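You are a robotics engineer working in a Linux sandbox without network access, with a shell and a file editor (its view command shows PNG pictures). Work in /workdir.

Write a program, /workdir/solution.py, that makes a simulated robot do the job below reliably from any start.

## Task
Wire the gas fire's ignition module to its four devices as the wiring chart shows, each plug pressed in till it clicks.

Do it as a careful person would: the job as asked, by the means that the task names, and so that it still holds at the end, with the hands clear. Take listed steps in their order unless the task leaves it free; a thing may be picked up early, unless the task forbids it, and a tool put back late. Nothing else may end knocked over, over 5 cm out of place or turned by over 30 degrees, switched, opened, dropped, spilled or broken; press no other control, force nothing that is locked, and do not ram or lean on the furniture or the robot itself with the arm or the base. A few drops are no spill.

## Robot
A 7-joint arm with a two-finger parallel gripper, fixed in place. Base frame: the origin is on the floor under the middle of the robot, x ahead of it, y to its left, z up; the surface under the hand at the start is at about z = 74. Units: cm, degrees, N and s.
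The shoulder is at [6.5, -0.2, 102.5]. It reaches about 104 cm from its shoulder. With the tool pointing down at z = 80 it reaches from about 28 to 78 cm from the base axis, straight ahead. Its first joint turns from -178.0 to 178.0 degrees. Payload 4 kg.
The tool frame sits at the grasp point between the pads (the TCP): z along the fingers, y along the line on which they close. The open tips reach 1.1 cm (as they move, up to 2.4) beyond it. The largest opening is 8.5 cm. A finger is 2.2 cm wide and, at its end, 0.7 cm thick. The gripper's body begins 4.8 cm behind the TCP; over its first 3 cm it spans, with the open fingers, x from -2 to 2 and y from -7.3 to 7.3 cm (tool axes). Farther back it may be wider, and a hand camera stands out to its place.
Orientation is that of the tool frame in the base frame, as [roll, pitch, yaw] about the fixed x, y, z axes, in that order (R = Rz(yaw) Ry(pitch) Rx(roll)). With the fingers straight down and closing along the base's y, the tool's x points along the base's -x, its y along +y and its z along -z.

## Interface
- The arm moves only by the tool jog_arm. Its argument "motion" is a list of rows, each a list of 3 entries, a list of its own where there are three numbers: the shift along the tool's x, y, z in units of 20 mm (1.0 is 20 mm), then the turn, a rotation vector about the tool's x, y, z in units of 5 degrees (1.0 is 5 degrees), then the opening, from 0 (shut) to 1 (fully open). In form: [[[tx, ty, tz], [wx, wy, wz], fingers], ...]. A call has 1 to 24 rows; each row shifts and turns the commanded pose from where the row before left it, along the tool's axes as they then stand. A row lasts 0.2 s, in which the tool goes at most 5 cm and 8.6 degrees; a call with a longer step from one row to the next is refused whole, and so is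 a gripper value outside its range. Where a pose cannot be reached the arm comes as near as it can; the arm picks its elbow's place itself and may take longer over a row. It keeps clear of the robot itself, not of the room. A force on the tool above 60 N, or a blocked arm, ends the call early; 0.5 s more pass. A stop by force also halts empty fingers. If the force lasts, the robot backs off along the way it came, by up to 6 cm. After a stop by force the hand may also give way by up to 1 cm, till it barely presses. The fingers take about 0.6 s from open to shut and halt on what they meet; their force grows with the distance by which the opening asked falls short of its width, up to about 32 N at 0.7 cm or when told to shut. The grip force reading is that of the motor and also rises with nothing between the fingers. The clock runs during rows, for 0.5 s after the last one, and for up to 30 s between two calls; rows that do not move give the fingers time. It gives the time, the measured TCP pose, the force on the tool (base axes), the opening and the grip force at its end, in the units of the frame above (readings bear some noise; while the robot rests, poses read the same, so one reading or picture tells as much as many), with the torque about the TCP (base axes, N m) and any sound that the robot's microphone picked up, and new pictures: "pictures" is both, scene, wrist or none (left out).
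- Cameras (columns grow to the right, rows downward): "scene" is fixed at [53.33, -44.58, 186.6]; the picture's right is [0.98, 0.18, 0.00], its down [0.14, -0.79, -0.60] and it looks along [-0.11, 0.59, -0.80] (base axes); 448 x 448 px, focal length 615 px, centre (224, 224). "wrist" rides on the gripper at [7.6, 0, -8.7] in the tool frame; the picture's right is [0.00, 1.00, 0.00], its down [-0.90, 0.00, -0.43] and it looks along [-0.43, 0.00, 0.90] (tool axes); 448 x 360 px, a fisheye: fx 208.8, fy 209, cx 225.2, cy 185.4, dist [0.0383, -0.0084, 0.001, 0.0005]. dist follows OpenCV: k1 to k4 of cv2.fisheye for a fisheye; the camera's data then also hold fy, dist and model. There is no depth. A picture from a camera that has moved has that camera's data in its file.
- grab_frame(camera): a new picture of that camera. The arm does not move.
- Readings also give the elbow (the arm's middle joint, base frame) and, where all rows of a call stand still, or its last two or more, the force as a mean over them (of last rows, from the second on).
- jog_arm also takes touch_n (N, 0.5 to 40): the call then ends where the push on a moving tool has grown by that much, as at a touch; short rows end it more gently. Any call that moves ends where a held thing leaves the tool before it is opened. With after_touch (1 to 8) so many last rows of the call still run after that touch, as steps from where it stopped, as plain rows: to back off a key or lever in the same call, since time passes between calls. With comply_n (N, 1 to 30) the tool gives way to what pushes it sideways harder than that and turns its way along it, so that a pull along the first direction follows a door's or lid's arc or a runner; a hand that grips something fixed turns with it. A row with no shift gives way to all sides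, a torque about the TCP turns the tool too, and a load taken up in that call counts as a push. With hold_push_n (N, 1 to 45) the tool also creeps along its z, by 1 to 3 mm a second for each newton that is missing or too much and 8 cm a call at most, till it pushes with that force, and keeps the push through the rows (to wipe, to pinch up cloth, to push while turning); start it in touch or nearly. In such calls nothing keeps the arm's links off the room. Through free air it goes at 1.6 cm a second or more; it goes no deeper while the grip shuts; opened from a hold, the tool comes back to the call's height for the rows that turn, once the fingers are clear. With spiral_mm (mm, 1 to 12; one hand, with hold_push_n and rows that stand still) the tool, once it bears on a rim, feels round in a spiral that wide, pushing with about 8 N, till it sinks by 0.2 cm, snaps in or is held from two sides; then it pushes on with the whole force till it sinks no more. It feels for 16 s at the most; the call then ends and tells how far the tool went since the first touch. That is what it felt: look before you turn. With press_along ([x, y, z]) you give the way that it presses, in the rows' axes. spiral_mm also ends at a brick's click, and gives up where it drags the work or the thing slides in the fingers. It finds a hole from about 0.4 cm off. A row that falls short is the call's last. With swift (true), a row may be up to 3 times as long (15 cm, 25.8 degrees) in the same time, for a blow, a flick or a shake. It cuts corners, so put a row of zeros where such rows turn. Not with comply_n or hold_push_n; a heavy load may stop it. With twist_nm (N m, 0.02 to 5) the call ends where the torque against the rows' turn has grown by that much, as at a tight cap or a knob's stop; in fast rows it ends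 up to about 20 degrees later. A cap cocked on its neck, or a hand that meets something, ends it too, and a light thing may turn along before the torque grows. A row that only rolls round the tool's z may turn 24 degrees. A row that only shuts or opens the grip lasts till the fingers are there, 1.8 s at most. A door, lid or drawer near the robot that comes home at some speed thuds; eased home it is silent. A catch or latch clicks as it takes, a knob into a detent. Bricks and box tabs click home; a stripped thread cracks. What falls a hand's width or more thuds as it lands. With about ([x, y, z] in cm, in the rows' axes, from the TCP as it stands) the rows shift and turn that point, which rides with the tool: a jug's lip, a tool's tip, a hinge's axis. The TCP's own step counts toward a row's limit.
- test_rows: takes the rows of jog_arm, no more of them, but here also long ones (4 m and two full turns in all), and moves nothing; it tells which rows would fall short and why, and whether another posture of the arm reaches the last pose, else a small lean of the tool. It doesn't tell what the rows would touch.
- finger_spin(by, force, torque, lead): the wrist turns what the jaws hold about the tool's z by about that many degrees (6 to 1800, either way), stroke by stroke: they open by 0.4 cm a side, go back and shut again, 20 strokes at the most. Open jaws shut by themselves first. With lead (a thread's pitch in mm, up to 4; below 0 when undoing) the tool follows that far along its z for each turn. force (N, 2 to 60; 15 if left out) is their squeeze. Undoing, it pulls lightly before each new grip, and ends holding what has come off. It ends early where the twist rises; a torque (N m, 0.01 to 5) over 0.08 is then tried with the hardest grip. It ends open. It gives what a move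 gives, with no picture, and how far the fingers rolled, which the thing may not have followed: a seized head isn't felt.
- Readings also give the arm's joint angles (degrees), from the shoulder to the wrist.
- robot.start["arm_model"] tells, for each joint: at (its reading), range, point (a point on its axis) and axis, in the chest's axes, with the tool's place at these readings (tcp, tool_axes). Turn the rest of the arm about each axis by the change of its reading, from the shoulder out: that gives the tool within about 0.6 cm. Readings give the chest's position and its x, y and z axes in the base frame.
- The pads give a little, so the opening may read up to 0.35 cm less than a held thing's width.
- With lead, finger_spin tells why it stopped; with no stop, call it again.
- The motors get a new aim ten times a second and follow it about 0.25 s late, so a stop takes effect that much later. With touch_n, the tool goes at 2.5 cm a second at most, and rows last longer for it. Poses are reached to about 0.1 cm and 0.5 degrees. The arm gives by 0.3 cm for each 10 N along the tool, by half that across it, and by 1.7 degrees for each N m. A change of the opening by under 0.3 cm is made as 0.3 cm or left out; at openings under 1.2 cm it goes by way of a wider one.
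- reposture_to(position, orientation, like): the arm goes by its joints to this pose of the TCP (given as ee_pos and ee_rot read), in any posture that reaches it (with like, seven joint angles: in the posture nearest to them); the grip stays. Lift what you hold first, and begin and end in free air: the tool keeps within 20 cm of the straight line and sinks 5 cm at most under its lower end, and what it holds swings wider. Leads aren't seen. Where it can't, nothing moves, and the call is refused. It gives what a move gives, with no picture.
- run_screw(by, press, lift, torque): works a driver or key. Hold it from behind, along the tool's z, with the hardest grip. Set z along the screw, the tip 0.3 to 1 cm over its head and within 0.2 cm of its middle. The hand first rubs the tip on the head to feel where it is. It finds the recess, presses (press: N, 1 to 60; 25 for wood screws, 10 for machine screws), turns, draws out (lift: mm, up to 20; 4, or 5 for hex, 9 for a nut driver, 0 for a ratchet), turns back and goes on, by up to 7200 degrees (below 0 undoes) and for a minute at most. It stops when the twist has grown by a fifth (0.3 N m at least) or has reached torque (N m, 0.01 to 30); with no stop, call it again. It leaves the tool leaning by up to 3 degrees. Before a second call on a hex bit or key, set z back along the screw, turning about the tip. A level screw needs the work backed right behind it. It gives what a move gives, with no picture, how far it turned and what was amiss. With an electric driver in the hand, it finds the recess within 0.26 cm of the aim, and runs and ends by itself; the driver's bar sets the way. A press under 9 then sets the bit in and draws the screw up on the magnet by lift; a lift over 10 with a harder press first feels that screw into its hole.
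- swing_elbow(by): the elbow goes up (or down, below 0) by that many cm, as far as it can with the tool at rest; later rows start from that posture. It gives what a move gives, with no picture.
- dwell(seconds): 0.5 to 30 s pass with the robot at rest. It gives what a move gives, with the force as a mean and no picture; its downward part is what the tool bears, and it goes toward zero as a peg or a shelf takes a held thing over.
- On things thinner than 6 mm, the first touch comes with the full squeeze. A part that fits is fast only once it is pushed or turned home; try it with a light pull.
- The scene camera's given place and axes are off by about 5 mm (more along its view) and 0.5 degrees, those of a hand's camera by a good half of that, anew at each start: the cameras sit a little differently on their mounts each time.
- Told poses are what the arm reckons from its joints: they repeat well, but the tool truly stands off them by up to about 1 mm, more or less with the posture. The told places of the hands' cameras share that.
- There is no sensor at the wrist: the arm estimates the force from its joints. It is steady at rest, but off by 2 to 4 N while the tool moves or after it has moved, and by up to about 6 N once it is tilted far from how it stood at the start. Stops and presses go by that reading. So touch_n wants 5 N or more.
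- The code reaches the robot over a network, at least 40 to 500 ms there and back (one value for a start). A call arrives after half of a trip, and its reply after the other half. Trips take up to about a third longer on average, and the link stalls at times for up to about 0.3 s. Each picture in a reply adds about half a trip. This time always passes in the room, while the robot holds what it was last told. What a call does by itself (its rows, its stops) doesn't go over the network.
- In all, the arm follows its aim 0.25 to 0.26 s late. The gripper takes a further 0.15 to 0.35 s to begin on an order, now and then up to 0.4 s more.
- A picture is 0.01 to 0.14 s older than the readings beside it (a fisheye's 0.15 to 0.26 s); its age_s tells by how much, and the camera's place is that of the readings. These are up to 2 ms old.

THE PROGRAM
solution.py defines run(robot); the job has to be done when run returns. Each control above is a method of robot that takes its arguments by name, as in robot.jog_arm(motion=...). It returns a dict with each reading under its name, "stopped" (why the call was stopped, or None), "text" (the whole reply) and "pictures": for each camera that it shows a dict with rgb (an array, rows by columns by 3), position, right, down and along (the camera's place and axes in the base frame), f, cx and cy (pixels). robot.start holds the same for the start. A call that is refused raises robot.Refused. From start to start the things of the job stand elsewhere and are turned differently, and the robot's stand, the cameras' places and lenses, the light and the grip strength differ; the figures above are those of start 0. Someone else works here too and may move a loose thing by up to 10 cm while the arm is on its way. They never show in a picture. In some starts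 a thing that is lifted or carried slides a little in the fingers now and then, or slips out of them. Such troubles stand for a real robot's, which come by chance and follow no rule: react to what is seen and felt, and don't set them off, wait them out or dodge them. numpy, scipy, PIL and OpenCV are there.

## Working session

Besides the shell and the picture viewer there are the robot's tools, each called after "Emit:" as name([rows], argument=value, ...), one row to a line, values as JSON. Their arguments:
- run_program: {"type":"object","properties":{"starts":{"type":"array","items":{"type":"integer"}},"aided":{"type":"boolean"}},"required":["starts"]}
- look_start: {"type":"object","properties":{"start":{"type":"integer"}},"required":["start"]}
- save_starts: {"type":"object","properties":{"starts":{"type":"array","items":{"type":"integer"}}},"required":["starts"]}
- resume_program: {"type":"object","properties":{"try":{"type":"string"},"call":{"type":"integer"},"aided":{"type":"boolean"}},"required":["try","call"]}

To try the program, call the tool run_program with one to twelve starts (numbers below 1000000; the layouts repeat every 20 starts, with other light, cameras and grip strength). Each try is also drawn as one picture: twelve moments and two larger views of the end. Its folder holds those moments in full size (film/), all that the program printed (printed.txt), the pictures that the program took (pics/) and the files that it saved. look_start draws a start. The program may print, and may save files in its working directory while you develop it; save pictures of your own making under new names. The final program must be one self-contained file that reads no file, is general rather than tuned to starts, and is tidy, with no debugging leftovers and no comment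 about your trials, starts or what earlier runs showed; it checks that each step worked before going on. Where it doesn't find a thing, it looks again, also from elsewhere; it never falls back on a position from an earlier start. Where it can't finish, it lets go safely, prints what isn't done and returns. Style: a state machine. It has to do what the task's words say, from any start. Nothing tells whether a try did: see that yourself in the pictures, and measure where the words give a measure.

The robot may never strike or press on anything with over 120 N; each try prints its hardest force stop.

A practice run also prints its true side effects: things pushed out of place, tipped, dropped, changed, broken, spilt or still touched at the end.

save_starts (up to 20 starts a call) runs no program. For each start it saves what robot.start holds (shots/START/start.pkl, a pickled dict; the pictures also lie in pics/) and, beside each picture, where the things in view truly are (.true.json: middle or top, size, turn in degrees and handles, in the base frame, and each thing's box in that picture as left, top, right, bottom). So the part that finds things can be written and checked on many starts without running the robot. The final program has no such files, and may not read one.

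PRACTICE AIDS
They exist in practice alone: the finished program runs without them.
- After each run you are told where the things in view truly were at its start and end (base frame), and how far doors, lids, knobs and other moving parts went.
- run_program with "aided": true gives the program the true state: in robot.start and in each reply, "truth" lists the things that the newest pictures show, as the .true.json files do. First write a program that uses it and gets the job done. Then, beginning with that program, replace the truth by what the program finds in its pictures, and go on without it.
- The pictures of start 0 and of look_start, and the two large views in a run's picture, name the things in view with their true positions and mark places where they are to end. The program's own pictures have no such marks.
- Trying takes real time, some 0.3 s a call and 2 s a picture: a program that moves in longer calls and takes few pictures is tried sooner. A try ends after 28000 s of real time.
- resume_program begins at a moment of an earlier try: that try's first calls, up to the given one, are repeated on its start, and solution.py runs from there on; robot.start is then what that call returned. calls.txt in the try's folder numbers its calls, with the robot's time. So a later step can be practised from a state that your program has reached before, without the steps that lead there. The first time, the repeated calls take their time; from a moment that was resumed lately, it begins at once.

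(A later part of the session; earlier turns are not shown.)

```bash
cd /workdir; wc -l src/*.py dev/*.py; cat src/a_head.py src/c_arm.py
```

```text
  117 src/a_head.py
  361 src/b_vision.py
  119 src/c_arm.py
  120 src/d_plan.py
  273 src/e_job.py
   80 dev/debug.py
   17 dev/e1.py
   13 dev/e2.py
   24 dev/e3.py
   38 dev/lib0.py
   41 dev/mv0.py
    1 dev/pre.py
   10 dev/sheet.py
   17 dev/t.py
   14 dev/t2.py
 1245 total
"""Wire the gas fire's ignition module to its four devices.

The plugs lie flat and the sockets face up. Each plug is taken from above and set on a
clear spot of the table, where the loosened jaws lean back round it. With that slanted grip
the hand stands the plug upright and presses it into its socket till it clicks.

Units: cm, degrees, N. The board frame has u across the row of sockets, away from the
robot, v along it, to the left, and h up from the table.
"""
from collections import namedtuple

import cv2
import numpy as np
from scipy.optimize import least_squares
from scipy.spatial.transform import Rotation

UP = np.array([0.0, 0.0, 1.0])
TABLE_Z = 74.0

# The board: its sockets from left to right, and its parts as boxes (u, v, h from and to).
SOCKET_NAMES = ("remote receiver", "battery holder", "module BATTERY", "module REMOTE",
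                "module PILOT", "module VALVE", "gas valve", "pilot burner")
SOCKET_V = np.array([22.5, 13.5, 6.3, 2.1, -2.1, -6.3, -13.5, -22.5])
SOCKET_H = 3.5
BOARD_PARTS = np.array([
    [[-2.7, -30.2, 0], [7.6, 30.2, 0.3]],        # base plate
    [[-1.8, 18.0, 0], [5.3, 26.8, SOCKET_H]],    # remote receiver
    [[-1.8, 10.2, 0], [6.5, 16.8, SOCKET_H]],    # battery holder
    [[-1.8, -8.8, 0], [6.2, 8.8, SOCKET_H]],     # ignition module
    [[-1.8, -16.8, 0], [6.5, -10.2, SOCKET_H]],  # gas valve
    [[-1.8, -26.5, 0], [6.2, -18.5, SOCKET_H]],  # pilot burner
    [[3.6, 24.6, 0], [4.8, 25.8, 7.5]],          # aerial
    [[3.4, 10.8, 0], [6.5, 16.2, 4.8]],          # cells
    [[3.3, -15.1, 0], [6.5, -11.9, 5.8]],        # valve knob
    [[6.0, -15.0, 0], [7.8, -12.0, 3.0]],        # gas inlet
    [[3.5, -25.3, 0], [5.6, -19.7, 7.2]],        # pilot jet and electrodes
])
TABLE_EDGE_U = -6.0
CHART_U, CHART_LEAN = 33.0, 0.3

# The chart's rows from the top, as (module socket, device socket), and their leads.
CHART_ROWS = ((2, 1), (3, 0), (4, 7), (5, 6))
COLOURS = ("red", "blue", "yellow", "green")
# From the left to the right, so that the hand can lean over empty sockets.
SOCKET_ORDER = (2, 1, 3, 0, 4, 5, 6, 7)

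# A plug, along its axis from the middle of its body, and the slack of its lead.
BODY_HALF = np.array([1.5, 0.65, 0.65])
PIN_TIP, SLEEVE_END = 2.45, -2.6
TETHER = 22.0

# The hand in the tool frame: the pads' ends, and balls (x, y, z, radius) round the rest.
FULL_OPENING = 8.5
PAD_TIP, PAD_HALF, FINGER_THICK = 2.4, 1.1, 1.3
HAND = np.array([[x, side * y, z, r] for x, y, z, r in (
    (0, 1.6, -0.5, 1.2), (0, 2.4, -2.5, 1.5), (0, 3.9, -4.6, 1.5), (0, 5.3, -6.5, 1.4),
    (0, 1.6, -5.5, 2.0), (0, 2.5, -8.5, 2.0), (5.8, 3.0, -15.3, 2.3),
    (-4.1, 0, -9.7, 1.8), (8.1, 0, -10.0, 1.9), (5.8, 0, -15.3, 2.3), (0, 0, -12.5, 4.0),
    (0, 0, -17, 3.8), (0, 0, -22, 3.8), (0, 0, -27, 4.5), (0, 0, -31, 5.5))
    for side in ((1, -1) if y else (1,))])
UPPER_ARM, FOREARM, HAND_LENGTH = 42.1, 31.4, 31.0
GRIP_TILT = 57.0
TRAVEL_H = 24.0


class Setback(Exception):
    """A step did not go as planned."""


def unit(vector):
    return vector / np.linalg.norm(vector, axis=-1, keepdims=True)


def wrap(angle):
    return (angle + 180.0) % 360.0 - 180.0


def heading(vector):
    return np.degrees(np.arctan2(vector[..., 1], vector[..., 0]))


def level(azimuth):
    a = np.radians(azimuth)
    return np.stack([np.cos(a), np.sin(a), np.zeros_like(a)], -1)


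def tool_axes(azimuth, tilt):
    """Tool axes as columns: the camera's side faces azimuth, the fingers lean that way by tilt."""
    azimuth, tilt = np.broadcast_arrays(np.asarray(azimuth, float), np.asarray(tilt, float))
    ahead, t = level(azimuth), np.radians(tilt)[..., None]
    x = ahead * np.cos(t) + UP * np.sin(t)
    z = ahead * np.sin(t) - UP * np.cos(t)
    return np.stack([x, np.cross(z, x), z], -1)


class Pose(namedtuple("Pose", "p azimuth tilt")):
    """A place of the TCP with the jaws closing level; the fields may hold many poses."""

    @property
    def axes(self):
        return tool_axes(self.azimuth, self.tilt)

    def shifted(self, by):
        return self._replace(p=self.p + by)

    def towards(self, other, share):
        return Pose(*(a + (b - a) * share for a, b in zip(self, other)))

    def point(self, local):
        return self.p + self.axes @ np.asarray(local, float)

    @staticmethod
    def placing(local, at, azimuth, tilt):
        """The pose that brings a point of the tool frame to a place."""
        return Pose(at - tool_axes(azimuth, tilt) @ np.asarray(local, float), azimuth, tilt)


# ---------------------------------------------------------------- the arm

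class Arm:
    """Moves the tool through poses and keeps the latest readings."""

    def __init__(self, robot):
        self.robot = robot
        model = robot.start["arm_model"]
        self.shoulder = np.array([*model["point"][0][:2], model["point"][1][2]]) + robot.start["chest position"]
        self.opening = FULL_OPENING
        self.heard = ""
        self._read(robot.start)
        self.aim = self.position, self.axes

    def _read(self, reply):
        self.reply = reply
        self.position = np.array(reply["ee_pos"], float)
        self.axes = Rotation.from_euler("xyz", reply["ee_rot"], degrees=True).as_matrix()
        self.width = reply["gripper_width"]
        self.force = np.array(reply.get("mean force", reply["contact_force"]), float)
        self.joints = np.array(reply["joint angles"], float)
        self.heard += " ".join(line for line in reply["text"].splitlines() if line.startswith("heard"))

    def bearing(self, place):
        return heading(place - self.shoulder)

    def unwound(self, azimuth, place, near=0.0):
        """That azimuth, give or take whole turns, with the last joint nearest to an angle."""
        middle = self.bearing(place) + near
        return middle + wrap(azimuth - middle)

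    @property
    def pose(self):
        azimuth = self.unwound(heading(self.axes[:, 1]) + 90.0, self.position, self.joints[6])
        fingers = self.axes[:, 2]
        return Pose(self.position, azimuth, np.degrees(np.arctan2(fingers @ level(azimuth), -fingers[2])))

    def slack(self, pose):
        """Degrees that the elbow and the wrist have left before their ends, the elbow near its top."""
        fingers = pose.axes[..., 2]
        wrist = pose.p - HAND_LENGTH * fingers - self.shoulder
        span = np.linalg.norm(wrist, axis=-1, keepdims=True)
        bend = np.degrees(np.arccos(np.clip(
            (span[..., 0] ** 2 - UPPER_ARM ** 2 - FOREARM ** 2) / (2 * UPPER_ARM * FOREARM), -1, 1)))
        line = wrist / span
        up = unit(UP - line * line[..., 2:])
        ahead = (UPPER_ARM ** 2 - FOREARM ** 2 + span ** 2) / (2 * span)
        out = np.sqrt(np.maximum(UPPER_ARM ** 2 - ahead ** 2, 0))
        forearms = [unit(wrist - ahead * line - out * (up * np.cos(a) + np.cross(line, up) * np.sin(a)))
                    for a in (-0.5, 0.0, 0.5)]
        flex = np.degrees(np.arccos(np.clip(np.max([(f * fingers).sum(-1) for f in forearms], axis=0), -1, 1)))
        return np.minimum(np.minimum(145.0 - bend, bend - 12.0), 117.0 - flex)

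    def _rows(self, poses, start, step, turn):
        (p, axes), last, rows = start, self.pose._replace(p=start[0]), []
        for pose in poses:
            swing = np.hypot(pose.azimuth - last.azimuth, pose.tilt - last.tilt)
            count = max(1, int(np.ceil(max(np.linalg.norm(pose.p - last.p) / step, swing / turn))))
            for k in range(1, count + 1):
                via = last.towards(pose, k / count)
                spin = np.degrees(Rotation.from_matrix(axes.T @ via.axes).as_rotvec())
                rows.append([(axes.T @ (via.p - p) / 2).tolist(), (spin / 5).tolist(),
                             self.opening / FULL_OPENING])
                p, axes = via.p, via.axes
            last = pose
        return rows, (p, axes)

    def move(self, *poses, step=3.5, rest=0, picture="none", pressing=False, **options):
        """Goes through the poses and tells why it stopped early, if it did.

        It starts from where the tool is or, when pressing, from where it was last told to be."""
        rows, self.aim = self._rows(poses, self.aim if pressing else (self.position, self.axes), step, 7.0)
        rows += [[[0, 0, 0], [0, 0, 0], self.opening / FULL_OPENING]] * (rest if picture == "none" else max(rest, 2))
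        size = int(np.ceil(len(rows) / np.ceil(len(rows) / 24)))
        for k in range(0, len(rows), size):
            self._read(self.robot.jog_arm(motion=rows[k:k + size], **options,
                                          pictures=picture if k + size >= len(rows) else "none"))
            if self.reply["stopped"]:
                self.aim = self.position, self.axes
                return self.reply["stopped"]
        return None

    def miss(self, pose):
        turn = np.degrees(Rotation.from_matrix(self.axes.T @ pose.axes).magnitude())
        return max(np.linalg.norm(self.position - pose.p), turn / 8)

    def go(self, *poses, within=0.6, **options):
        """Like move, but the last pose has to be reached."""
        for attempt in range(3):
            stopped = self.move(*(poses if attempt == 0 else poses[-1:]), **options)
            if stopped:
                raise Setback(stopped)
            if self.miss(poses[-1]) < within:
                return
        if self.miss(poses[-1]) > 0.6:
            raise Setback("a pose is out of reach")

    def grip(self, opening, picture="none"):
        self.opening = float(np.clip(opening, 0, FULL_OPENING))
        return self.move(rest=3, pressing=True, picture=picture)

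    def can_reach(self, *poses):
        rows, _ = self._rows(poses, (self.position, self.axes), 60.0, 60.0)
        return len(rows) <= 24 and "row" not in str(self.robot.test_rows(motion=rows).get("would fall short", ""))

    def straighten(self):
        """Brings the elbow back to its top; the tool has to point down, in free air."""
        if abs(self.joints[2]) < 35 and abs(self.joints[4]) < 60 and self.joints[5] > 0:
            return
        bearing = float(self.bearing(self.position))
        like = [bearing, 20.0, 0.0, 90.0, 0.0, 70.0, float(wrap(self.pose.azimuth - bearing))]
        try:
            self._read(self.robot.reposture_to(position=self.reply["ee_pos"],
                                               orientation=self.reply["ee_rot"], like=like))
        except self.robot.Refused:
            return
        self.aim = self.position, self.axes
```

```bash
cd /workdir; cat src/b_vision.py
```

```text
# ---------------------------------------------------------------- pictures

class View:
    """A picture with its camera; mount corrects the camera's told place and axes."""

    def __init__(self, picture, mount=np.zeros(6)):
        told = np.array([picture["right"], picture["down"], picture["along"]], float)
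        self.picture = picture
        self.rgb = np.asarray(picture["rgb"])
        self.position = np.asarray(picture["position"], float) + mount[:3] @ told
        self.axes = Rotation.from_rotvec(mount[3:]).as_matrix() @ told
        self.focal = np.array([picture["f"], picture.get("fy", picture["f"])])
        self.middle = np.array([picture["cx"], picture["cy"]]) - 0.5
        self.dist = picture.get("dist")
        self._masks = None

    def _stretch(self, angle):
        return np.polyval([*self.dist[::-1], 1.0], angle * angle)

    def project(self, points):
        q = (points - self.position) @ self.axes.T
        if self.dist is None:
            return self.middle + self.focal * q[..., :2] / np.maximum(q[..., 2:], 1e-6)
        radius = np.hypot(q[..., 0], q[..., 1]) + 1e-9
        angle = np.arctan2(radius, q[..., 2])
        scale = angle * self._stretch(angle) / radius
        return self.middle + self.focal * q[..., :2] * scale[..., None]

    def rays(self, pixels):
        xy = (pixels - self.middle) / self.focal
        if self.dist is None:
            return unit(np.dstack([xy[None], np.ones((1, len(xy)))])[0]) @ self.axes
        radius = np.linalg.norm(xy, axis=-1, keepdims=True) + 1e-9
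        angle = radius
        for _ in range(6):
            angle = radius / self._stretch(angle)
        return np.concatenate([xy / radius * np.sin(angle), np.cos(angle)], -1) @ self.axes

    def sample(self, image, points, smooth=cv2.INTER_LINEAR):
        """The image's values at a two-dimensional array of points."""
        pixels = self.project(points).astype(np.float32)
        return cv2.remap(image, pixels[..., 0], pixels[..., 1], smooth)

    def shows(self, points):
        """Which points fall into the picture, clear of the open fingers."""
        pixels = self.project(points)
        x, y = pixels[..., 0], pixels[..., 1]
        rows, columns = self.rgb.shape[:2]
        inside = (x > 3) & (x < columns - 4) & (y > 3) & (y < rows - 4)
        if self.dist is None:
            return inside
        across, down = np.abs(x - self.middle[0]), y - self.middle[1]
        clear = (down < 22) | ((across < 52) & (down < 108))
        return inside & clear & (np.hypot(across, down) < 212)

    def mask(self, colour):
        """How much of each pixel has a lead's colour, from 0 to 1."""
        if self._masks is None:
            image = self.rgb.astype(np.float32)
            top, spread = image.max(2), np.ptp(image, axis=2)
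            pale = (top > 60) & (top < 245) & (spread < 0.3 * top)
            if pale.sum() > 500:
                tint = np.median(image[pale] / top[pale, None], axis=0)
                image = image * (tint.max() / tint)
            r, g, b = image.transpose(2, 0, 1)
            top = image.max(2) + 8
            warmth = (g - b) / (np.abs(r - b) + 4)

            def ramp(value, low, high):
                return np.clip((value - low) / (high - low), 0, 1).astype(np.float32)

            self._masks = {
                "red": ramp((r - np.maximum(g, b)) / top, 0.1, 0.48) * ramp(warmth, 0.27, 0.17),
                "yellow": ramp((np.minimum(r, g) - b) / top, 0.1, 0.46) * ramp(warmth, 0.52, 0.62)
                * ramp(warmth, 1.2, 1.05),
                "blue": ramp((b - r) / top, 0.16, 0.55) * ramp((b - g) / top, 0.04, 0.12),
                "green": ramp((g - r) / top, 0.1, 0.42) * ramp((g - b) / top, 0.02, 0.08)}
        return self._masks[colour]

    def cover(self, colour, points, radius):
        """The share of that colour within a radius (cm) of each point."""
        sums = cv2.integral(self.mask(colour))
        pixels = self.project(points) + 0.5
        half = np.maximum(radius * self.focal[0] / np.linalg.norm(points - self.position, axis=-1), 0.6)
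        x0, x1, y0, y1 = (np.clip(np.rint(pixels[..., k] + sign * half), 0, sums.shape[1 - k] - 1)
                          .astype(int) for k in (0, 1) for sign in (-1, 1))
        total = sums[y1, x1] - sums[y0, x1] - sums[y1, x0] + sums[y0, x0]
        return total / np.maximum((x1 - x0) * (y1 - y0), 1)


def agreed_cover(views, colour, points, radius):
    """The least cover among the views that show each point, and how many do."""
    least, count = np.ones(points.shape[:-1]), np.zeros(points.shape[:-1], int)
    for view in views:
        shown = view.shows(points)
        least = np.where(shown, np.minimum(least, view.cover(colour, points, radius)), least)
        count += shown
    return least * (count > 0), count


def grid(*ranges):
    return np.stack(np.meshgrid(*ranges, indexing="ij"), -1)


# ---------------------------------------------------------------- the board

class Board:
    """The board's frame and the fixed things round it."""

    def __init__(self, x, y, table, azimuth):
        self.origin = np.array([x, y, table])
        self.azimuth = azimuth
        self.axes = np.array([level(azimuth), level(azimuth + 90.0), UP])

    def world(self, local):
        return self.origin + np.asarray(local, float) @ self.axes

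    def local(self, points):
        return (points - self.origin) @ self.axes.T

    def socket(self, index):
        return self.world([0.0, SOCKET_V[index], SOCKET_H])

    def sockets(self):
        return np.array([self.socket(k) for k in range(len(SOCKET_V))])

    def distance(self, points, filled=()):
        """From points to the board's parts, the plugs in it, the chart and the table's ends."""
        plugs = [[[-0.9, SOCKET_V[k] - 0.9, 0], [0.9, SOCKET_V[k] + 0.9, SOCKET_H + 4.3]] for k in filled]
        q = self.local(points)
        least = np.minimum(CHART_U + CHART_LEAN * q[..., 2] - q[..., 0], 60.0 - np.abs(q[..., 1]))
        for low, high in [*BOARD_PARTS, *np.array(plugs)]:
            outside = np.maximum(low - q, q - high)
            gap = np.linalg.norm(np.maximum(outside, 0), axis=-1) + np.minimum(outside.max(-1), 0)
            least = np.minimum(least, gap)
        return least

    def hand_clearance(self, pose, filled):
        centres = hand_centres(pose)
        gap = np.minimum(self.distance(centres, filled), centres[..., 2] - self.origin[2] + 0.5)
        return (gap - HAND[:, 3]).min(-1)


def hand_centres(pose):
    return np.asarray(pose.p)[..., None, :] + HAND[:, :3] @ np.swapaxes(pose.axes, -1, -2)


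def ring_response(grey, step):
    """High where a dark dot has white all round it; step is the size of a pixel."""
    grey = cv2.GaussianBlur(grey, (0, 0), 0.1 / step)
    around = [cv2.warpAffine(grey, np.float32([[1, 0, x], [0, 1, y]]), grey.shape[::-1])
              for x, y, _ in level(np.arange(0.0, 360.0, 45.0)) * 0.6 / step]
    return np.clip(np.min(around, axis=0) - grey, 0, 50)


def find_board(view):
    """The board whose row of sockets best explains the rings in a picture, or None."""
    step, corner = 0.15, np.array([-30.0, -80.0])
    points = grid(np.arange(corner[0], 90, step), np.arange(corner[1], 80, step), [TABLE_Z + SOCKET_H])[:, :, 0]
    response = ring_response(view.sample(view.rgb, points, cv2.INTER_CUBIC).min(2).astype(np.float32), step)
    blurred = cv2.GaussianBlur(response, (0, 0), 1.5)
    cells = np.argwhere((blurred == cv2.dilate(blurred, np.ones((9, 9)))) & (response > 12))
    cells = cells[np.argsort(-blurred[tuple(cells.T)])[:200]]
    dots, strength = corner + cells * step, response[tuple(cells.T)]
    spans = np.linalg.norm(dots[:, None] - dots, axis=-1)
    best, board = 0.0, None
    for half in SOCKET_V[:3]:
        for i, j in np.argwhere(np.triu(np.abs(spans - 2 * half) < 0.3 + 0.04 * half)):
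            middle, left = (dots[i] + dots[j]) / 2, (dots[i] - dots[j]) / (2 * half)
            misses = np.linalg.norm((middle + np.outer(SOCKET_V, left))[:, None] - dots, axis=-1)
            hit = misses.min(1) < 0.55
            score = strength[misses.argmin(1)][hit].sum()
            if hit.sum() >= 6 and score > best:
                away = np.array([left[1], -left[0]])
                best, board = score, Board(*middle, TABLE_Z, heading(away * np.sign(away @ middle)))
    return board


def find_ring(view, guess, reach):
    """The pixel of the socket's middle within reach of a guess, or None."""
    step = 0.04
    offsets = np.arange(-int((reach + 1) / step), int((reach + 1) / step) + 1) * step
    points = guess + grid(offsets, offsets, [0.0])[:, :, 0]
    if not view.shows(points[::10, ::10]).all() or unit(guess - view.position)[2] > -0.6:
        return None
    grey = view.sample(view.rgb, points, cv2.INTER_CUBIC).mean(2).astype(np.float32)
    radius = np.linalg.norm(grid(np.arange(-21, 22), np.arange(-21, 22)), axis=-1) * step
    core = np.clip((0.36 - radius) / step + 0.5, 0, 1)
    ring = np.clip((0.16 - np.abs(radius - 0.64)) / step + 0.5, 0, 1)
    match = cv2.filter2D(grey, -1, (ring / ring.sum() - core / core.sum()).astype(np.float32))
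    likely = (ring_response(grey, step) > 18) & (np.linalg.norm(points - guess, axis=-1) < reach)
    i, j = np.unravel_index(np.argmax(match * likely), match.shape)
    if not likely[i, j] or match[i, j] < match[i - 1:i + 2, j - 1:j + 2].max():
        return None
    fine = [(after - before) / (2 * (2 * match[i, j] - after - before) + 1e-9)
            for before, after in ((match[i - 1, j], match[i + 1, j]), (match[i, j - 1], match[i, j + 1]))]
    return view.project(points[i, j] + step * np.array([*fine, 0.0]))


def calibrate(pictures, board):
    """Fits the board and the hand camera's mount to the sockets in several pictures."""
    x = np.array([*board.origin, board.azimuth, *np.zeros(6)])
    for reach in (1.2, 0.5):
        seen = [(n, k, find_ring(View(picture, x[4:]), socket, reach))
                for n, picture in enumerate(pictures) for k, socket in enumerate(Board(*x[:4]).sockets())]
        seen = [entry for entry in seen if entry[2] is not None]
        if len(seen) < 14 or len({n for n, _, _ in seen}) < 3:
            return None

        def errors(x):
            sockets, sway = Board(*x[:4]).sockets(), x[10:].reshape(-1, 3)
            pixels = [View(picture, x[4:10]).project(sockets + shift) for picture, shift in zip(pictures, sway)]
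            return np.concatenate([*((pixels[n][k] - pixel) / 0.2 for n, k, pixel in seen),
                                   x[4:7] / 0.3, x[7:10] / 0.006, x[10:] / 0.03])

        fit = least_squares(errors, np.r_[x, np.zeros(3 * len(pictures))], loss="soft_l1", x_scale="jac")
        x = fit.x[:10]
    if np.median(np.abs(fit.fun[:2 * len(seen)])) > 2:
        return None
    return Board(*x[:4]), x[4:]


# ---------------------------------------------------------------- the plugs

class Plug(namedtuple("Plug", "colour centre axes match")):
    """A plug's body. The columns of axes: towards the pin, to the side, to the top."""

    @property
    def direction(self):
        return self.axes[:, 0]

    @property
    def dip(self):
        return np.degrees(np.arcsin(np.clip(-self.direction[2], -1, 1)))

    def along(self, distance):
        return self.centre + np.multiply.outer(distance, self.direction)


def plug_axes(azimuth, dip, roll=0.0):
    return Rotation.from_euler("ZYX", [azimuth, dip, roll], degrees=True).as_matrix()


class Patch:
    """The pixels of one view round a plug, to compare with the outline of its model."""
    CORNERS = grid([-1, 1], [-1, 1], [-1, 1]).reshape(-1, 3) * (BODY_HALF - 0.08)

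    def __init__(self, view, plug, margin):
        self.eye = view.position
        self.range = np.linalg.norm(plug.centre - self.eye)
        sight = (plug.centre - self.eye) / self.range
        side = unit(np.cross(sight, view.axes[1]))
        self.basis = np.array([side, np.cross(sight, side), sight])
        self.pixel = self.range / view.focal[0]
        span = np.arange(-int(5 / self.pixel), int(5 / self.pixel) + 1)
        pixels = np.rint(view.project(plug.centre)).astype(int) + grid(span, span).reshape(-1, 2)
        pixels = pixels[((pixels >= 0) & (pixels < view.rgb.shape[1::-1])).all(1)]
        self.xy = self.flat(self.eye + view.rays(pixels))
        near = self.gaps(plug.centre, plug.axes)[0] < margin
        self.xy = self.xy[near]
        self.seen = view.mask(plug.colour)[pixels[near, 1], pixels[near, 0]]
        others = sum(view.mask(colour) for colour in COLOURS if colour != plug.colour)
        self.weight = 1 - np.minimum(others[pixels[near, 1], pixels[near, 0]], 1) * (self.seen < 0.5)

    def flat(self, points):
        q = (points - self.eye) @ self.basis.T
        return q[..., :2] * self.range / q[..., 2:]

    def rod(self, start, end, radii):
        a, b = self.flat(np.array([start, end]))
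        share = np.clip((self.xy - a) @ (b - a) / ((b - a) @ (b - a) + 1e-9), 0, 1)
        return np.linalg.norm(self.xy - a - np.outer(share, b - a), axis=1) - np.interp(share, (0, 1), radii)

    def gaps(self, centre, axes):
        """Each pixel's distance from the coloured outline, and from that of the body alone."""
        corners = self.flat(centre + self.CORNERS @ axes.T)
        hull = corners[cv2.convexHull(corners.astype(np.float32), returnPoints=False)[:, 0]]
        edges = np.roll(hull, -1, axis=0) - hull
        normals = unit(edges[:, ::-1] * [1, -1])
        body = (self.xy @ normals.T - (hull * normals).sum(1)).max(1) - 0.08
        root, tip, back, end = (centre + s * axes[:, 0] for s in
                                (BODY_HALF[0] + 0.15, PIN_TIP - 0.2, -BODY_HALF[0], SLEEVE_END - 0.2))
        whole = np.minimum(body, self.rod(back, end, (0.38, 0.2)))
        if (self.eye - root) @ axes[:, 0] > 0:
            whole = np.maximum(whole, -self.rod(root, tip, (0.2, 0.2)))
        return whole, body

    def errors(self, centre, axes):
        drawn = 0.5 - 0.5 * np.tanh(self.gaps(centre, axes)[0] / (0.9 * self.pixel))
        return (drawn - self.seen) * self.weight

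    def match(self, centre, axes):
        """1 where the body is coloured and its surroundings are not, 0 where they look alike."""
        whole, body = self.gaps(centre, axes)
        inner = (body < -0.5 * self.pixel) * self.weight
        outer = (whole > 0.7 * self.pixel) & (body < 0.3 + self.pixel)
        return inner @ self.seen / max(inner.sum(), 1) - outer @ self.seen / max(outer.sum(), 1)


def fit_plug(views, guess, shift=(1.0, 1.0, 1.0), turn=(25.0, 20.0, 30.0), margin=0.9):
    """Moves a guess onto the pictures; shift and turn say how far it may be off, in its own axes.

    Returns the plug and its misfit."""
    patches = [Patch(view, guess, margin) for view in views]
    leeway = np.r_[shift, np.radians(turn)]

    def placed(x):
        x = x * leeway
        return guess.centre + guess.axes @ x[:3], guess.axes @ Rotation.from_rotvec(x[3:]).as_matrix()

    def errors(x):
        return np.concatenate([*(patch.errors(*placed(x)) for patch in patches), 0.6 * x])

    fit = least_squares(errors, np.full(6, 0.01), diff_step=None, max_nfev=30, ftol=1e-4, method="lm")
    centre, axes = placed(fit.x)
    return Plug(guess.colour, centre, axes, min(patch.match(centre, axes) for patch in patches)), fit.cost


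def plug_at(views, colour, place):
    """The plug of that colour near a place, however it lies."""
    views = [view for view in views if view.shows(place)]
    turns = grid(np.arange(0.0, 360.0, 10.0), np.arange(-20.0, 91.0, 10.0)).reshape(-1, 2)
    directions = level(turns[:, 0]) * np.cos(np.radians(turns[:, 1:])) - UP * np.sin(np.radians(turns[:, 1:]))
    stations = np.array([-3.2, -2.2, -1.1, 0.0, 1.1, 2.3])
    guesses = []
    for slide in (-0.6, 0.0, 0.6):
        points = place + (stations + slide)[:, None, None] * directions
        thin = np.mean([view.cover(colour, points, 0.2) for view in views], axis=0)
        thick = np.mean([view.cover(colour, points, 0.6) for view in views], axis=0)
        scores = np.array([0.7, 0.7, 0, 0, 0, -1.2]) @ thin + np.array([0, -0.5, 1, 1, 1, 0]) @ thick
        guesses += [(score, place + slide * direction, turn, direction)
                    for score, direction, turn in zip(scores, directions, turns)]
    guesses.sort(key=lambda guess: -guess[0])
    other = next(guess for guess in guesses if guess[3] @ guesses[0][3] < 0.5)
    fits = [fit_plug(views, Plug(colour, centre, plug_axes(*turn, roll), 0.0))[0]
            for _, centre, turn, _ in (guesses[0], other) for roll in (0.0, 40.0)]
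    patches = [Patch(view, fits[0], 2.5) for view in views]
    return min(fits, key=lambda plug: sum((patch.errors(plug.centre, plug.axes) ** 2).sum() for patch in patches))


def find_plugs(views, board, colour, filled):
    """The loose plugs of one colour that at least two views show."""
    local = grid(np.arange(-12, 40, 0.6), np.arange(-54, 54, 0.6), np.arange(0.65, 8, 0.6)).reshape(-1, 3)
    points = board.world(local)
    first = np.max([view.cover(colour, points, 0.55) * view.shows(points) for view in views], axis=0)
    points = points[first > 0.6]
    score, count = agreed_cover(views, colour, points, 0.55)
    score[(count < 2) | (board.distance(points, filled) < 0.2) & (board.local(points)[:, 0] < 10)] = 0
    plugs = []
    for _ in range(5):
        if not score.size or score.max() < 0.6:
            break
        near = np.linalg.norm(points - points[score.argmax()], axis=1) < 2.2
        weight = np.where(near, np.maximum(score - 0.55, 0), 0) ** 2
        plug = plug_at(views, colour, weight @ points / weight.sum())
        score[near] = 0
        if plug.match > 0.55 and all(np.linalg.norm(plug.centre - known.centre) > 1.2 for known in plugs):
            plugs.append(plug)
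    return sorted(plugs, key=lambda plug: -plug.match)[:2]
```

```bash
cd /workdir; cat src/d_plan.py src/e_job.py
```

```text
# ---------------------------------------------------------------- planning

Pick = namedtuple("Pick", "pose opening cost")
Seat = namedtuple("Seat", "place azimuth cost")


def lowest_corner(tilt):
    return np.array([-PAD_HALF * np.sign(tilt), 0.0, PAD_TIP])


def pad_pose(place, azimuth, tilt, lift):
    """The pads round a plug that lies flat at a place, their lowest corner lift over its underside."""
    t = np.radians(tilt)
    height = lift - BODY_HALF[2] + PAD_HALF * abs(np.sin(t))
    ahead = (BODY_HALF[2] - height) * np.tan(t) - 0.75 * np.sin(t)
    return Pose.placing([0, 0, PAD_TIP], place + height * UP + ahead * level(azimuth), azimuth, tilt)


class Scene:
    """What lies about, as one round of pictures shows it."""

    def __init__(self, views, board, filled):
        self.views, self.board, self.filled = views, board, dict(filled)
        loose = [colour for colour in COLOURS if list(filled.values()).count(colour) < 2]
        self.plugs = [plug for colour in loose for plug in find_plugs(views, board, colour, filled)]

    def cable(self, points, colours=COLOURS):
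        """How surely a lead passes through each point."""
        return np.max([agreed_cover(self.views, colour, points, 0.2)[0] for colour in colours], axis=0)

    def plug_gap(self, points, apart_from):
        """From points to the nearest other loose plug."""
        spines = [plug.along(np.linspace(-1.8, 1.8, 5)) for plug in self.plugs
                  if np.linalg.norm(plug.centre - apart_from.centre) > 0.8]
        if not spines:
            return np.full(points.shape[:-1], 99.0)
        return np.linalg.norm(points[..., None, :] - np.concatenate(spines), axis=-1).min(-1) - 0.75


def plan_picks(scene, arm, plug):
    """Ways to take a plug from above, the best first."""
    board, picks = scene.board, []
    table = board.origin[2]
    for tilt in (0.0, -12.0, 12.0, -25.0, 25.0, -40.0):
        if not -26 < tilt + plug.dip < GRIP_TILT + 3:
            continue
        for opening, slide, lift in grid([3.0, 2.3], [0.0, -0.5, 0.5], [0.22, 0.55]).reshape(-1, 3):
            azimuth = arm.unwound(heading(plug.direction), plug.centre)
            flat = pad_pose(plug.along(slide), azimuth, tilt + plug.dip, lift)
            spin = Rotation.from_rotvec(np.radians(plug.dip) * level(azimuth + 90.0))
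            pose = Pose(plug.along(slide) + spin.apply(flat.p - plug.along(slide)), azimuth, tilt)
            pose = pose.shifted(max(table + 0.2 - pose.point(lowest_corner(tilt))[2], 0) * UP)
            across = np.linspace(0.85, opening / 2 + 0.75, 5)
            tips = pose.p + grid(np.linspace(-PAD_HALF, PAD_HALF, 5), np.r_[across, -across],
                                 [PAD_TIP]).reshape(-1, 3) @ pose.axes.T
            room = min(board.hand_clearance(pose, scene.filled), board.distance(tips, scene.filled).min() + 0.5)
            slack = min(arm.slack(pose), arm.slack(pose.shifted(4 * UP)))
            if room < 0.5 or slack < 2:
                continue
            under = tips * [1, 1, 0] + (table + 0.2) * UP
            cables = np.mean(scene.cable(under[tips[:, 2] < table + 0.5]) > 0.5) if lift < 0.5 else 0.0
            cost = (abs(tilt) / 25 + abs(slide) + 3 * (lift - 0.22) + (3.0 - opening) + 15 * np.nan_to_num(cables)
                    + 12 * max(0.2 - scene.plug_gap(tips, plug).min(), 0) + 3 * max(1.5 - room, 0)
                    + 0.3 * max(15 - slack, 0))
            picks.append(Pick(pose, opening, cost))
    return sorted(picks, key=lambda pick: pick.cost)


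def plan_seats(scene, arm, plug, start, socket, anchor):
    """Clear spots of the table, and headings, at which the hand can lean back; the best first.

    start is the pose in which the plug is taken, anchor the socket of the lead's other end."""
    board = scene.board
    options = grid(np.arange(10.0, 28.1, 1.5), np.arange(-36.0, 36.1, 2.0), np.arange(0.0, 360.0, 15.0)).reshape(-1, 3)
    place = board.world(np.c_[options[:, :2], np.full(len(options), BODY_HALF[2])])
    azimuth = arm.unwound(board.azimuth + options[:, 2], place)
    leaning = pad_pose(place, azimuth, GRIP_TILT, 0.2)
    slack = np.min([arm.slack(leaning), arm.slack(leaning.shifted(6 * UP)),
                    arm.slack(pad_pose(place, azimuth, 0.0, 0.2))], axis=0)
    keep = (slack > 6) & (np.abs(azimuth - arm.bearing(place)) < 155)
    tail = place - 5.0 * level(azimuth)
    if anchor is not None:
        keep &= np.linalg.norm(tail - board.socket(anchor), axis=1) < TETHER - 2
    place, azimuth, slack, tail = place[keep], azimuth[keep], slack[keep], tail[keep]
    room = np.min([board.hand_clearance(pad_pose(place, azimuth, tilt, 0.2), scene.filled)
                   for tilt in (0.0, 30.0, GRIP_TILT)], axis=0)
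    foot = grid(np.arange(-3.6, 3.1, 0.6), np.arange(-1.8, 1.9, 0.6)).reshape(-1, 2)
    foot = (place[:, None] + foot[:, :1] * level(azimuth)[:, None]
            + foot[:, 1:] * level(azimuth + 90.0)[:, None] - 0.45 * UP)
    own = np.linalg.norm(foot - plug.along(-1.5), axis=-1) < 6.0
    others = [colour for colour in COLOURS if colour != plug.colour]
    cluttered = (scene.cable(foot, others) > 0.35).sum(1) + 0.5 * ((scene.cable(foot, [plug.colour]) > 0.35) & ~own).sum(1)
    source = plug.along(-10.0) if anchor is None else (plug.along(-10.0) + board.socket(anchor)) / 2
    kink = np.abs(wrap(azimuth - heading(place - source)))
    cost = (2.0 * np.minimum(cluttered, 5) + 4 * np.maximum(1.5 - scene.plug_gap(foot, plug).min(1), 0)
            + 0.06 * np.linalg.norm(place - plug.centre, axis=1) + np.abs(azimuth - start.azimuth) / 70
            + 0.12 * np.maximum(np.linalg.norm(place - board.socket(socket), axis=1) - 19, 0)
            + (kink / 60) ** 2 + 0.15 * np.maximum(20 - slack, 0) + np.maximum(2.0 - room, 0)
            + 0.2 * np.maximum(15 - board.local(place)[:, 0], 0))
    cost[room < 0.8] = np.inf
    return [Seat(place[k], azimuth[k], cost[k]) for k in np.argsort(cost)[:200] if np.isfinite(cost[k])]


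def plan_leans(scene, arm, socket, tip, tilt, start, other_end):
    """Azimuths in which the hand can press a plug into a socket, the best first."""
    board = scene.board
    place = board.socket(socket)
    azimuth = arm.bearing(place) + np.arange(-165.0, 166.0, 7.5)
    pose = Pose.placing(tip, place - UP, azimuth, tilt)
    slack = np.minimum(arm.slack(pose), arm.slack(pose.shifted(8 * UP)))
    room = board.hand_clearance(pose, scene.filled)
    centres = hand_centres(pose)
    crowd = sum((np.linalg.norm(centres - board.socket(k) - 7 * UP, axis=-1) - HAND[:, 3] < 4).sum(1)
                for k in scene.filled)
    towards = np.maximum(level(azimuth) @ unit((other_end - place) * [1, 1, 0]) + 0.3, 0)
    cost = (np.abs(azimuth - start) / 70 + 0.25 * np.maximum(15 - slack, 0) + 2 * np.maximum(1.5 - room, 0)
            + 0.4 * crowd + 3 * towards)
    return [azimuth[k] for k in np.argsort(cost) if slack[k] > 3 and room[k] > 0.3]


# ---------------------------------------------------------------- the job

class Job:
    """A state machine: each state is a method that returns the next one."""
    MAX_TRIES = 8

    def __init__(self, robot):
        self.robot, self.arm = robot, Arm(robot)
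        self.board, self.mount, self.scene = None, np.zeros(6), None
        self.wanted = {socket: colour for colour, row in zip(COLOURS, CHART_ROWS) for socket in row}
        self.filled = {}
        self.tries = dict.fromkeys(SOCKET_ORDER, 0)
        self.socket = self.plug = self.pick = self.seat = self.held = None

    def run(self):
        state = self.find_board
        while state is not None:
            try:
                state = state()
            except (Setback, self.robot.Refused) as trouble:
                print(f"{state.__name__}: {trouble}")
                state = self.recover if state != self.recover else None

    # -- helpers

    def view(self):
        return View(self.arm.reply["pictures"]["wrist"], self.mount)

    def over(self, u, v, h, turn=0.0, tilt=0.0):
        """A pose over the table, drawn towards the robot as far as the arm needs it."""
        place = self.board.world([u, v, h])
        while True:
            pose = Pose(place, self.arm.unwound(self.board.azimuth + turn, place), tilt)
            if self.arm.slack(pose) > 10 or np.linalg.norm((place - self.arm.shoulder)[:2]) < 45:
                return pose
            place = place - level(self.arm.bearing(place))

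    def rise(self):
        """Up to the travelling height, the fingers pointing down."""
        now = self.arm.pose
        u, v, h = self.board.local(now.p)
        if h < TRAVEL_H - 1:
            top = self.over(min(u, 22.0), v, TRAVEL_H)._replace(azimuth=now.azimuth)
            self.arm.move(now.shifted(min(8.0, TRAVEL_H - h) * UP), top)

    def partner(self, socket):
        return next(sum(row) - socket for row in CHART_ROWS if socket in row)

    def anchor(self):
        other = self.partner(self.socket)
        return other if other in self.filled else None

    def holding(self):
        return self.arm.opening == 0 and 0.9 < self.arm.width < 2.1

    # -- states

    def find_board(self):
        for camera in ("scene", "wrist"):
            self.board = find_board(View(self.robot.start["pictures"][camera]))
            if self.board:
                return self.measure_board
        return self.finish

    def measure_board(self):
        self.rise()
        self.arm.go(self.over(12, 0, TRAVEL_H))
        self.arm.straighten()
        pictures = []
        for place in ((2, 10, 15, -75, 10), (2, -2, 15, -80, -10), (0, -14, 14, 0, 0), (3, 12, 14, 0, -15),
                      (2, 2, 15, 80, -10), (2, -12, 15, 75, 10)):
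            pose = self.over(*place)
            if self.arm.slack(pose) < 5:
                pose = pose._replace(tilt=0.0)
            self.arm.move(pose, picture="wrist")
            pictures.append(self.arm.reply["pictures"]["wrist"])
        result = calibrate(pictures, self.board)
        if result is None:
            return self.finish
        self.board, self.mount = result
        return self.survey

    def survey(self):
        self.rise()
        self.arm.opening = FULL_OPENING
        side = 1 if self.board.local(self.arm.position)[1] > 0 else -1
        views = []
        for u, v in ((13, 22 * side), (6, 0), (13, -22 * side)):
            self.arm.move(self.over(u, v, TRAVEL_H), step=4.5, picture="wrist")
            views.append(self.view())
        self.arm.straighten()
        self.scene = Scene(views, self.board, self.filled)
        return self.choose

    def choose(self):
        waiting = [k for k in SOCKET_ORDER if k not in self.filled and self.tries[k] < self.MAX_TRIES]
        if not waiting:
            return self.finish
        self.socket = waiting[0]
        self.tries[self.socket] += 1
        choices = []
        for plug in self.scene.plugs:
            if plug.colour == self.wanted[self.socket]:
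                picks = plan_picks(self.scene, self.arm, plug)
                if picks:
                    far = np.linalg.norm(plug.centre - self.board.socket(self.socket))
                    choices.append((picks[0].cost + 0.05 * far, plug))
        if not choices:
            raise Setback("no plug to take")
        self.plug = min(choices, key=lambda choice: choice[0])[1]
        return self.approach

    def approach(self):
        arm = self.arm
        pose = plan_picks(self.scene, arm, self.plug)[0].pose
        choices = []
        for turns in (-360.0, 0.0, 360.0):
            start = pose._replace(azimuth=pose.azimuth + turns)
            wound = abs(start.azimuth - arm.bearing(start.p))
            if wound < 190:
                seats = plan_seats(self.scene, arm, self.plug, start, self.socket, self.anchor())
                if seats:
                    choices.append((seats[0].cost + max(wound - 165, 0) / 10, start, seats))
        if not choices:
            raise Setback("no clear spot to set the plug on")
        _, start, seats = min(choices, key=lambda choice: choice[0])
        u, v, _ = self.board.local(start.p)
        arm.opening = 5.0
        hover = start.shifted(4.5 * UP)
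        arm.go(self.over(min(u, 24.0), v, TRAVEL_H)._replace(azimuth=start.azimuth), hover.shifted(4 * UP), hover,
               picture="wrist")
        close = self.view()
        plug, _ = fit_plug([close] + [view for view in self.scene.views if view.shows(self.plug.centre)],
                           self.plug, shift=(0.4, 0.4, 0.3), turn=(20.0, 8.0, 8.0))
        if plug.match < 0.55:
            raise Setback("the plug is no longer there")
        self.plug = settled(plug, self.board)
        picks = plan_picks(self.scene, arm, self.plug)
        if not picks:
            raise Setback("no way to take the plug")
        pose = picks[0].pose
        self.pick = picks[0]._replace(pose=pose._replace(azimuth=start.azimuth + wrap(pose.azimuth - start.azimuth)))
        for self.seat in seats[:40:4]:
            if arm.can_reach(self.pick.pose, self.pick.pose.shifted(4 * UP),
                             pad_pose(self.seat.place + 3 * UP, self.seat.azimuth, 0.0, 0.2),
                             *(pad_pose(self.seat.place, self.seat.azimuth, tilt, 0.2) for tilt in (0.0, 30.0, GRIP_TILT)),
                             pad_pose(self.seat.place + 6 * UP, self.seat.azimuth, GRIP_TILT, 0.2)):
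                return self.take
        raise Setback("the arm cannot follow the plan")

    def take(self):
        arm, pose = self.arm, self.pick.pose
        arm.opening = self.pick.opening
        arm.go(pose.shifted(2.0 * UP), rest=2, within=0.12)
        if arm.move(pose, step=0.5, touch_n=7) and arm.position[2] > pose.p[2] + 0.45:
            raise Setback("the fingers landed on something")
        arm.grip(0)
        if not self.holding():
            raise Setback("the jaws missed the plug")
        self.held = arm.axes.T @ (self.plug.centre - arm.position) * [1, 0, 1]
        return self.set_down

    def set_down(self):
        arm, seat, now = self.arm, self.seat, self.arm.pose
        tilt = now.tilt + self.plug.dip
        down = Pose.placing(self.held, seat.place, seat.azimuth, tilt)
        down = down.shifted(max(self.board.origin[2] + 0.2 - down.point(lowest_corner(tilt))[2], 0) * UP)
        way = np.linspace(self.plug.centre, seat.place, 12) + 2.5 * UP
        lift = 3.0 if self.board.distance(way, self.filled).min() > 2.5 else 9.5
        height = max(now.p[2] + 2.0, down.p[2] + lift)
        arm.go(now.shifted((height - now.p[2]) * UP), down.shifted((height - down.p[2]) * UP), down.shifted(1.5 * UP),
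               step=2.5, within=0.3)
        if not self.holding():
            raise Setback("the plug slipped out")
        if arm.move(down, step=0.5, touch_n=7) and arm.position[2] > down.p[2] + 0.7:
            raise Setback("the plug landed on something")
        return self.lean_back

    def lean_back(self):
        arm, seat = self.arm, self.seat
        arm.grip(arm.width + 0.4)
        first = arm.pose.tilt
        poses = [pad_pose(seat.place, seat.azimuth, tilt, 0.2)
                 for tilt in np.linspace(first, GRIP_TILT, int(abs(GRIP_TILT - first) / 7) + 2)]
        arm.go(*poses, within=0.15)
        arm.grip(0, picture="wrist")
        if not self.holding() or arm.width > 1.5:
            raise Setback("the plug does not lie square in the jaws")
        guess = Plug(self.plug.colour, seat.place, plug_axes(seat.azimuth, 0.0), 0.0)
        plug, _ = fit_plug([self.view()], guess, shift=(1.0, 0.15, 0.08), turn=(1.0, 4.0, 2.0), margin=1.3)
        self.plug = plug
        if plug.match < 0.5:
            raise Setback("the plug is not seen in the jaws")
        tip = seat.place + ((plug.centre - seat.place) @ guess.direction + PIN_TIP) * guess.direction
        self.held = arm.axes.T @ (tip - arm.position) * [1, 0, 1]
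        self.lean = arm.pose.tilt - 90.0
        return self.carry

    def carry(self):
        arm, now = self.arm, self.arm.pose
        place, anchor = self.board.socket(self.socket), self.anchor()
        others = [plug.centre for plug in self.scene.plugs
                  if plug.colour == self.plug.colour and np.linalg.norm(plug.centre - self.pick.pose.p) > 4]
        other_end = self.board.socket(anchor) if anchor is not None else others[0] if others else self.seat.place
        for azimuth in plan_leans(self.scene, arm, self.socket, self.held, self.lean, now.azimuth, other_end)[:12]:
            lifted = now.shifted(4 * UP)
            start = lifted.point(self.held)
            midway = (start + place) / 2
            midway[2] = place[2] + 5.5
            way = [lifted, Pose.placing(self.held, midway, (now.azimuth + azimuth) / 2, 0.0),
                   Pose.placing(self.held, place + 5.5 * UP, azimuth, self.lean),
                   Pose.placing(self.held, place + 1.2 * UP, azimuth, self.lean)]
            if arm.can_reach(*way, way[-1].shifted(-3 * UP)):
                break
        else:
            raise Setback("the arm cannot bring the plug to its socket")
        self.hover = way[-1]
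        arm.go(*way[:-1], step=2.5)
        arm.go(way[-1], step=1.0, within=0.1, picture="wrist")
        if not self.holding():
            raise Setback("the plug slipped out")
        return self.press

    def press(self):
        arm = self.arm
        face = self.board.socket(self.socket)[2]
        idle = arm.force[2]
        arm.heard = ""
        arm.move(self.hover.shifted(-2.0 * UP), step=0.3, touch_n=7, rest=0)
        for _ in range(8):
            depth = face - arm.pose.point(self.held)[2]
            if "snap" in arm.heard or arm.force[2] - idle > 40:
                break
            if depth < 0.2:
                raise Setback("the pin missed the socket")
            arm.move(self.hover._replace(p=arm.aim[0] - 0.35 * UP), pressing=True, rest=2)
        if "snap" not in arm.heard:
            raise Setback("no click")
        self.filled[self.socket] = self.plug.colour
        return self.let_go

    def let_go(self):
        arm = self.arm
        arm.move(arm.pose, pressing=True)
        arm.grip(2.2)
        now = arm.pose
        arm.move(now.shifted(-5.0 * now.axes[:, 2]), step=0.8, touch_n=8)
        return self.survey

    def recover(self):
        arm = self.arm
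        if self.holding():
            arm.move(arm.pose.shifted(2 * UP))
        arm.grip(4.5)
        return self.survey

    def finish(self):
        for socket in SOCKET_ORDER:
            if socket not in self.filled:
                print(f"Not done: the {self.wanted[socket]} plug is not in the {SOCKET_NAMES[socket]} socket.")
        return None


def settled(plug, board):
    """A plug that is measured as nearly flat on the table lies flat on it."""
    if abs(plug.dip) > 6 or board.local(plug.centre)[2] > BODY_HALF[2] + 0.2:
        return plug
    centre = np.array([*plug.centre[:2], board.origin[2] + BODY_HALF[2]])
    return plug._replace(centre=centre, axes=plug_axes(heading(plug.direction), 0.0))


def run(robot):
    Job(robot).run()
```

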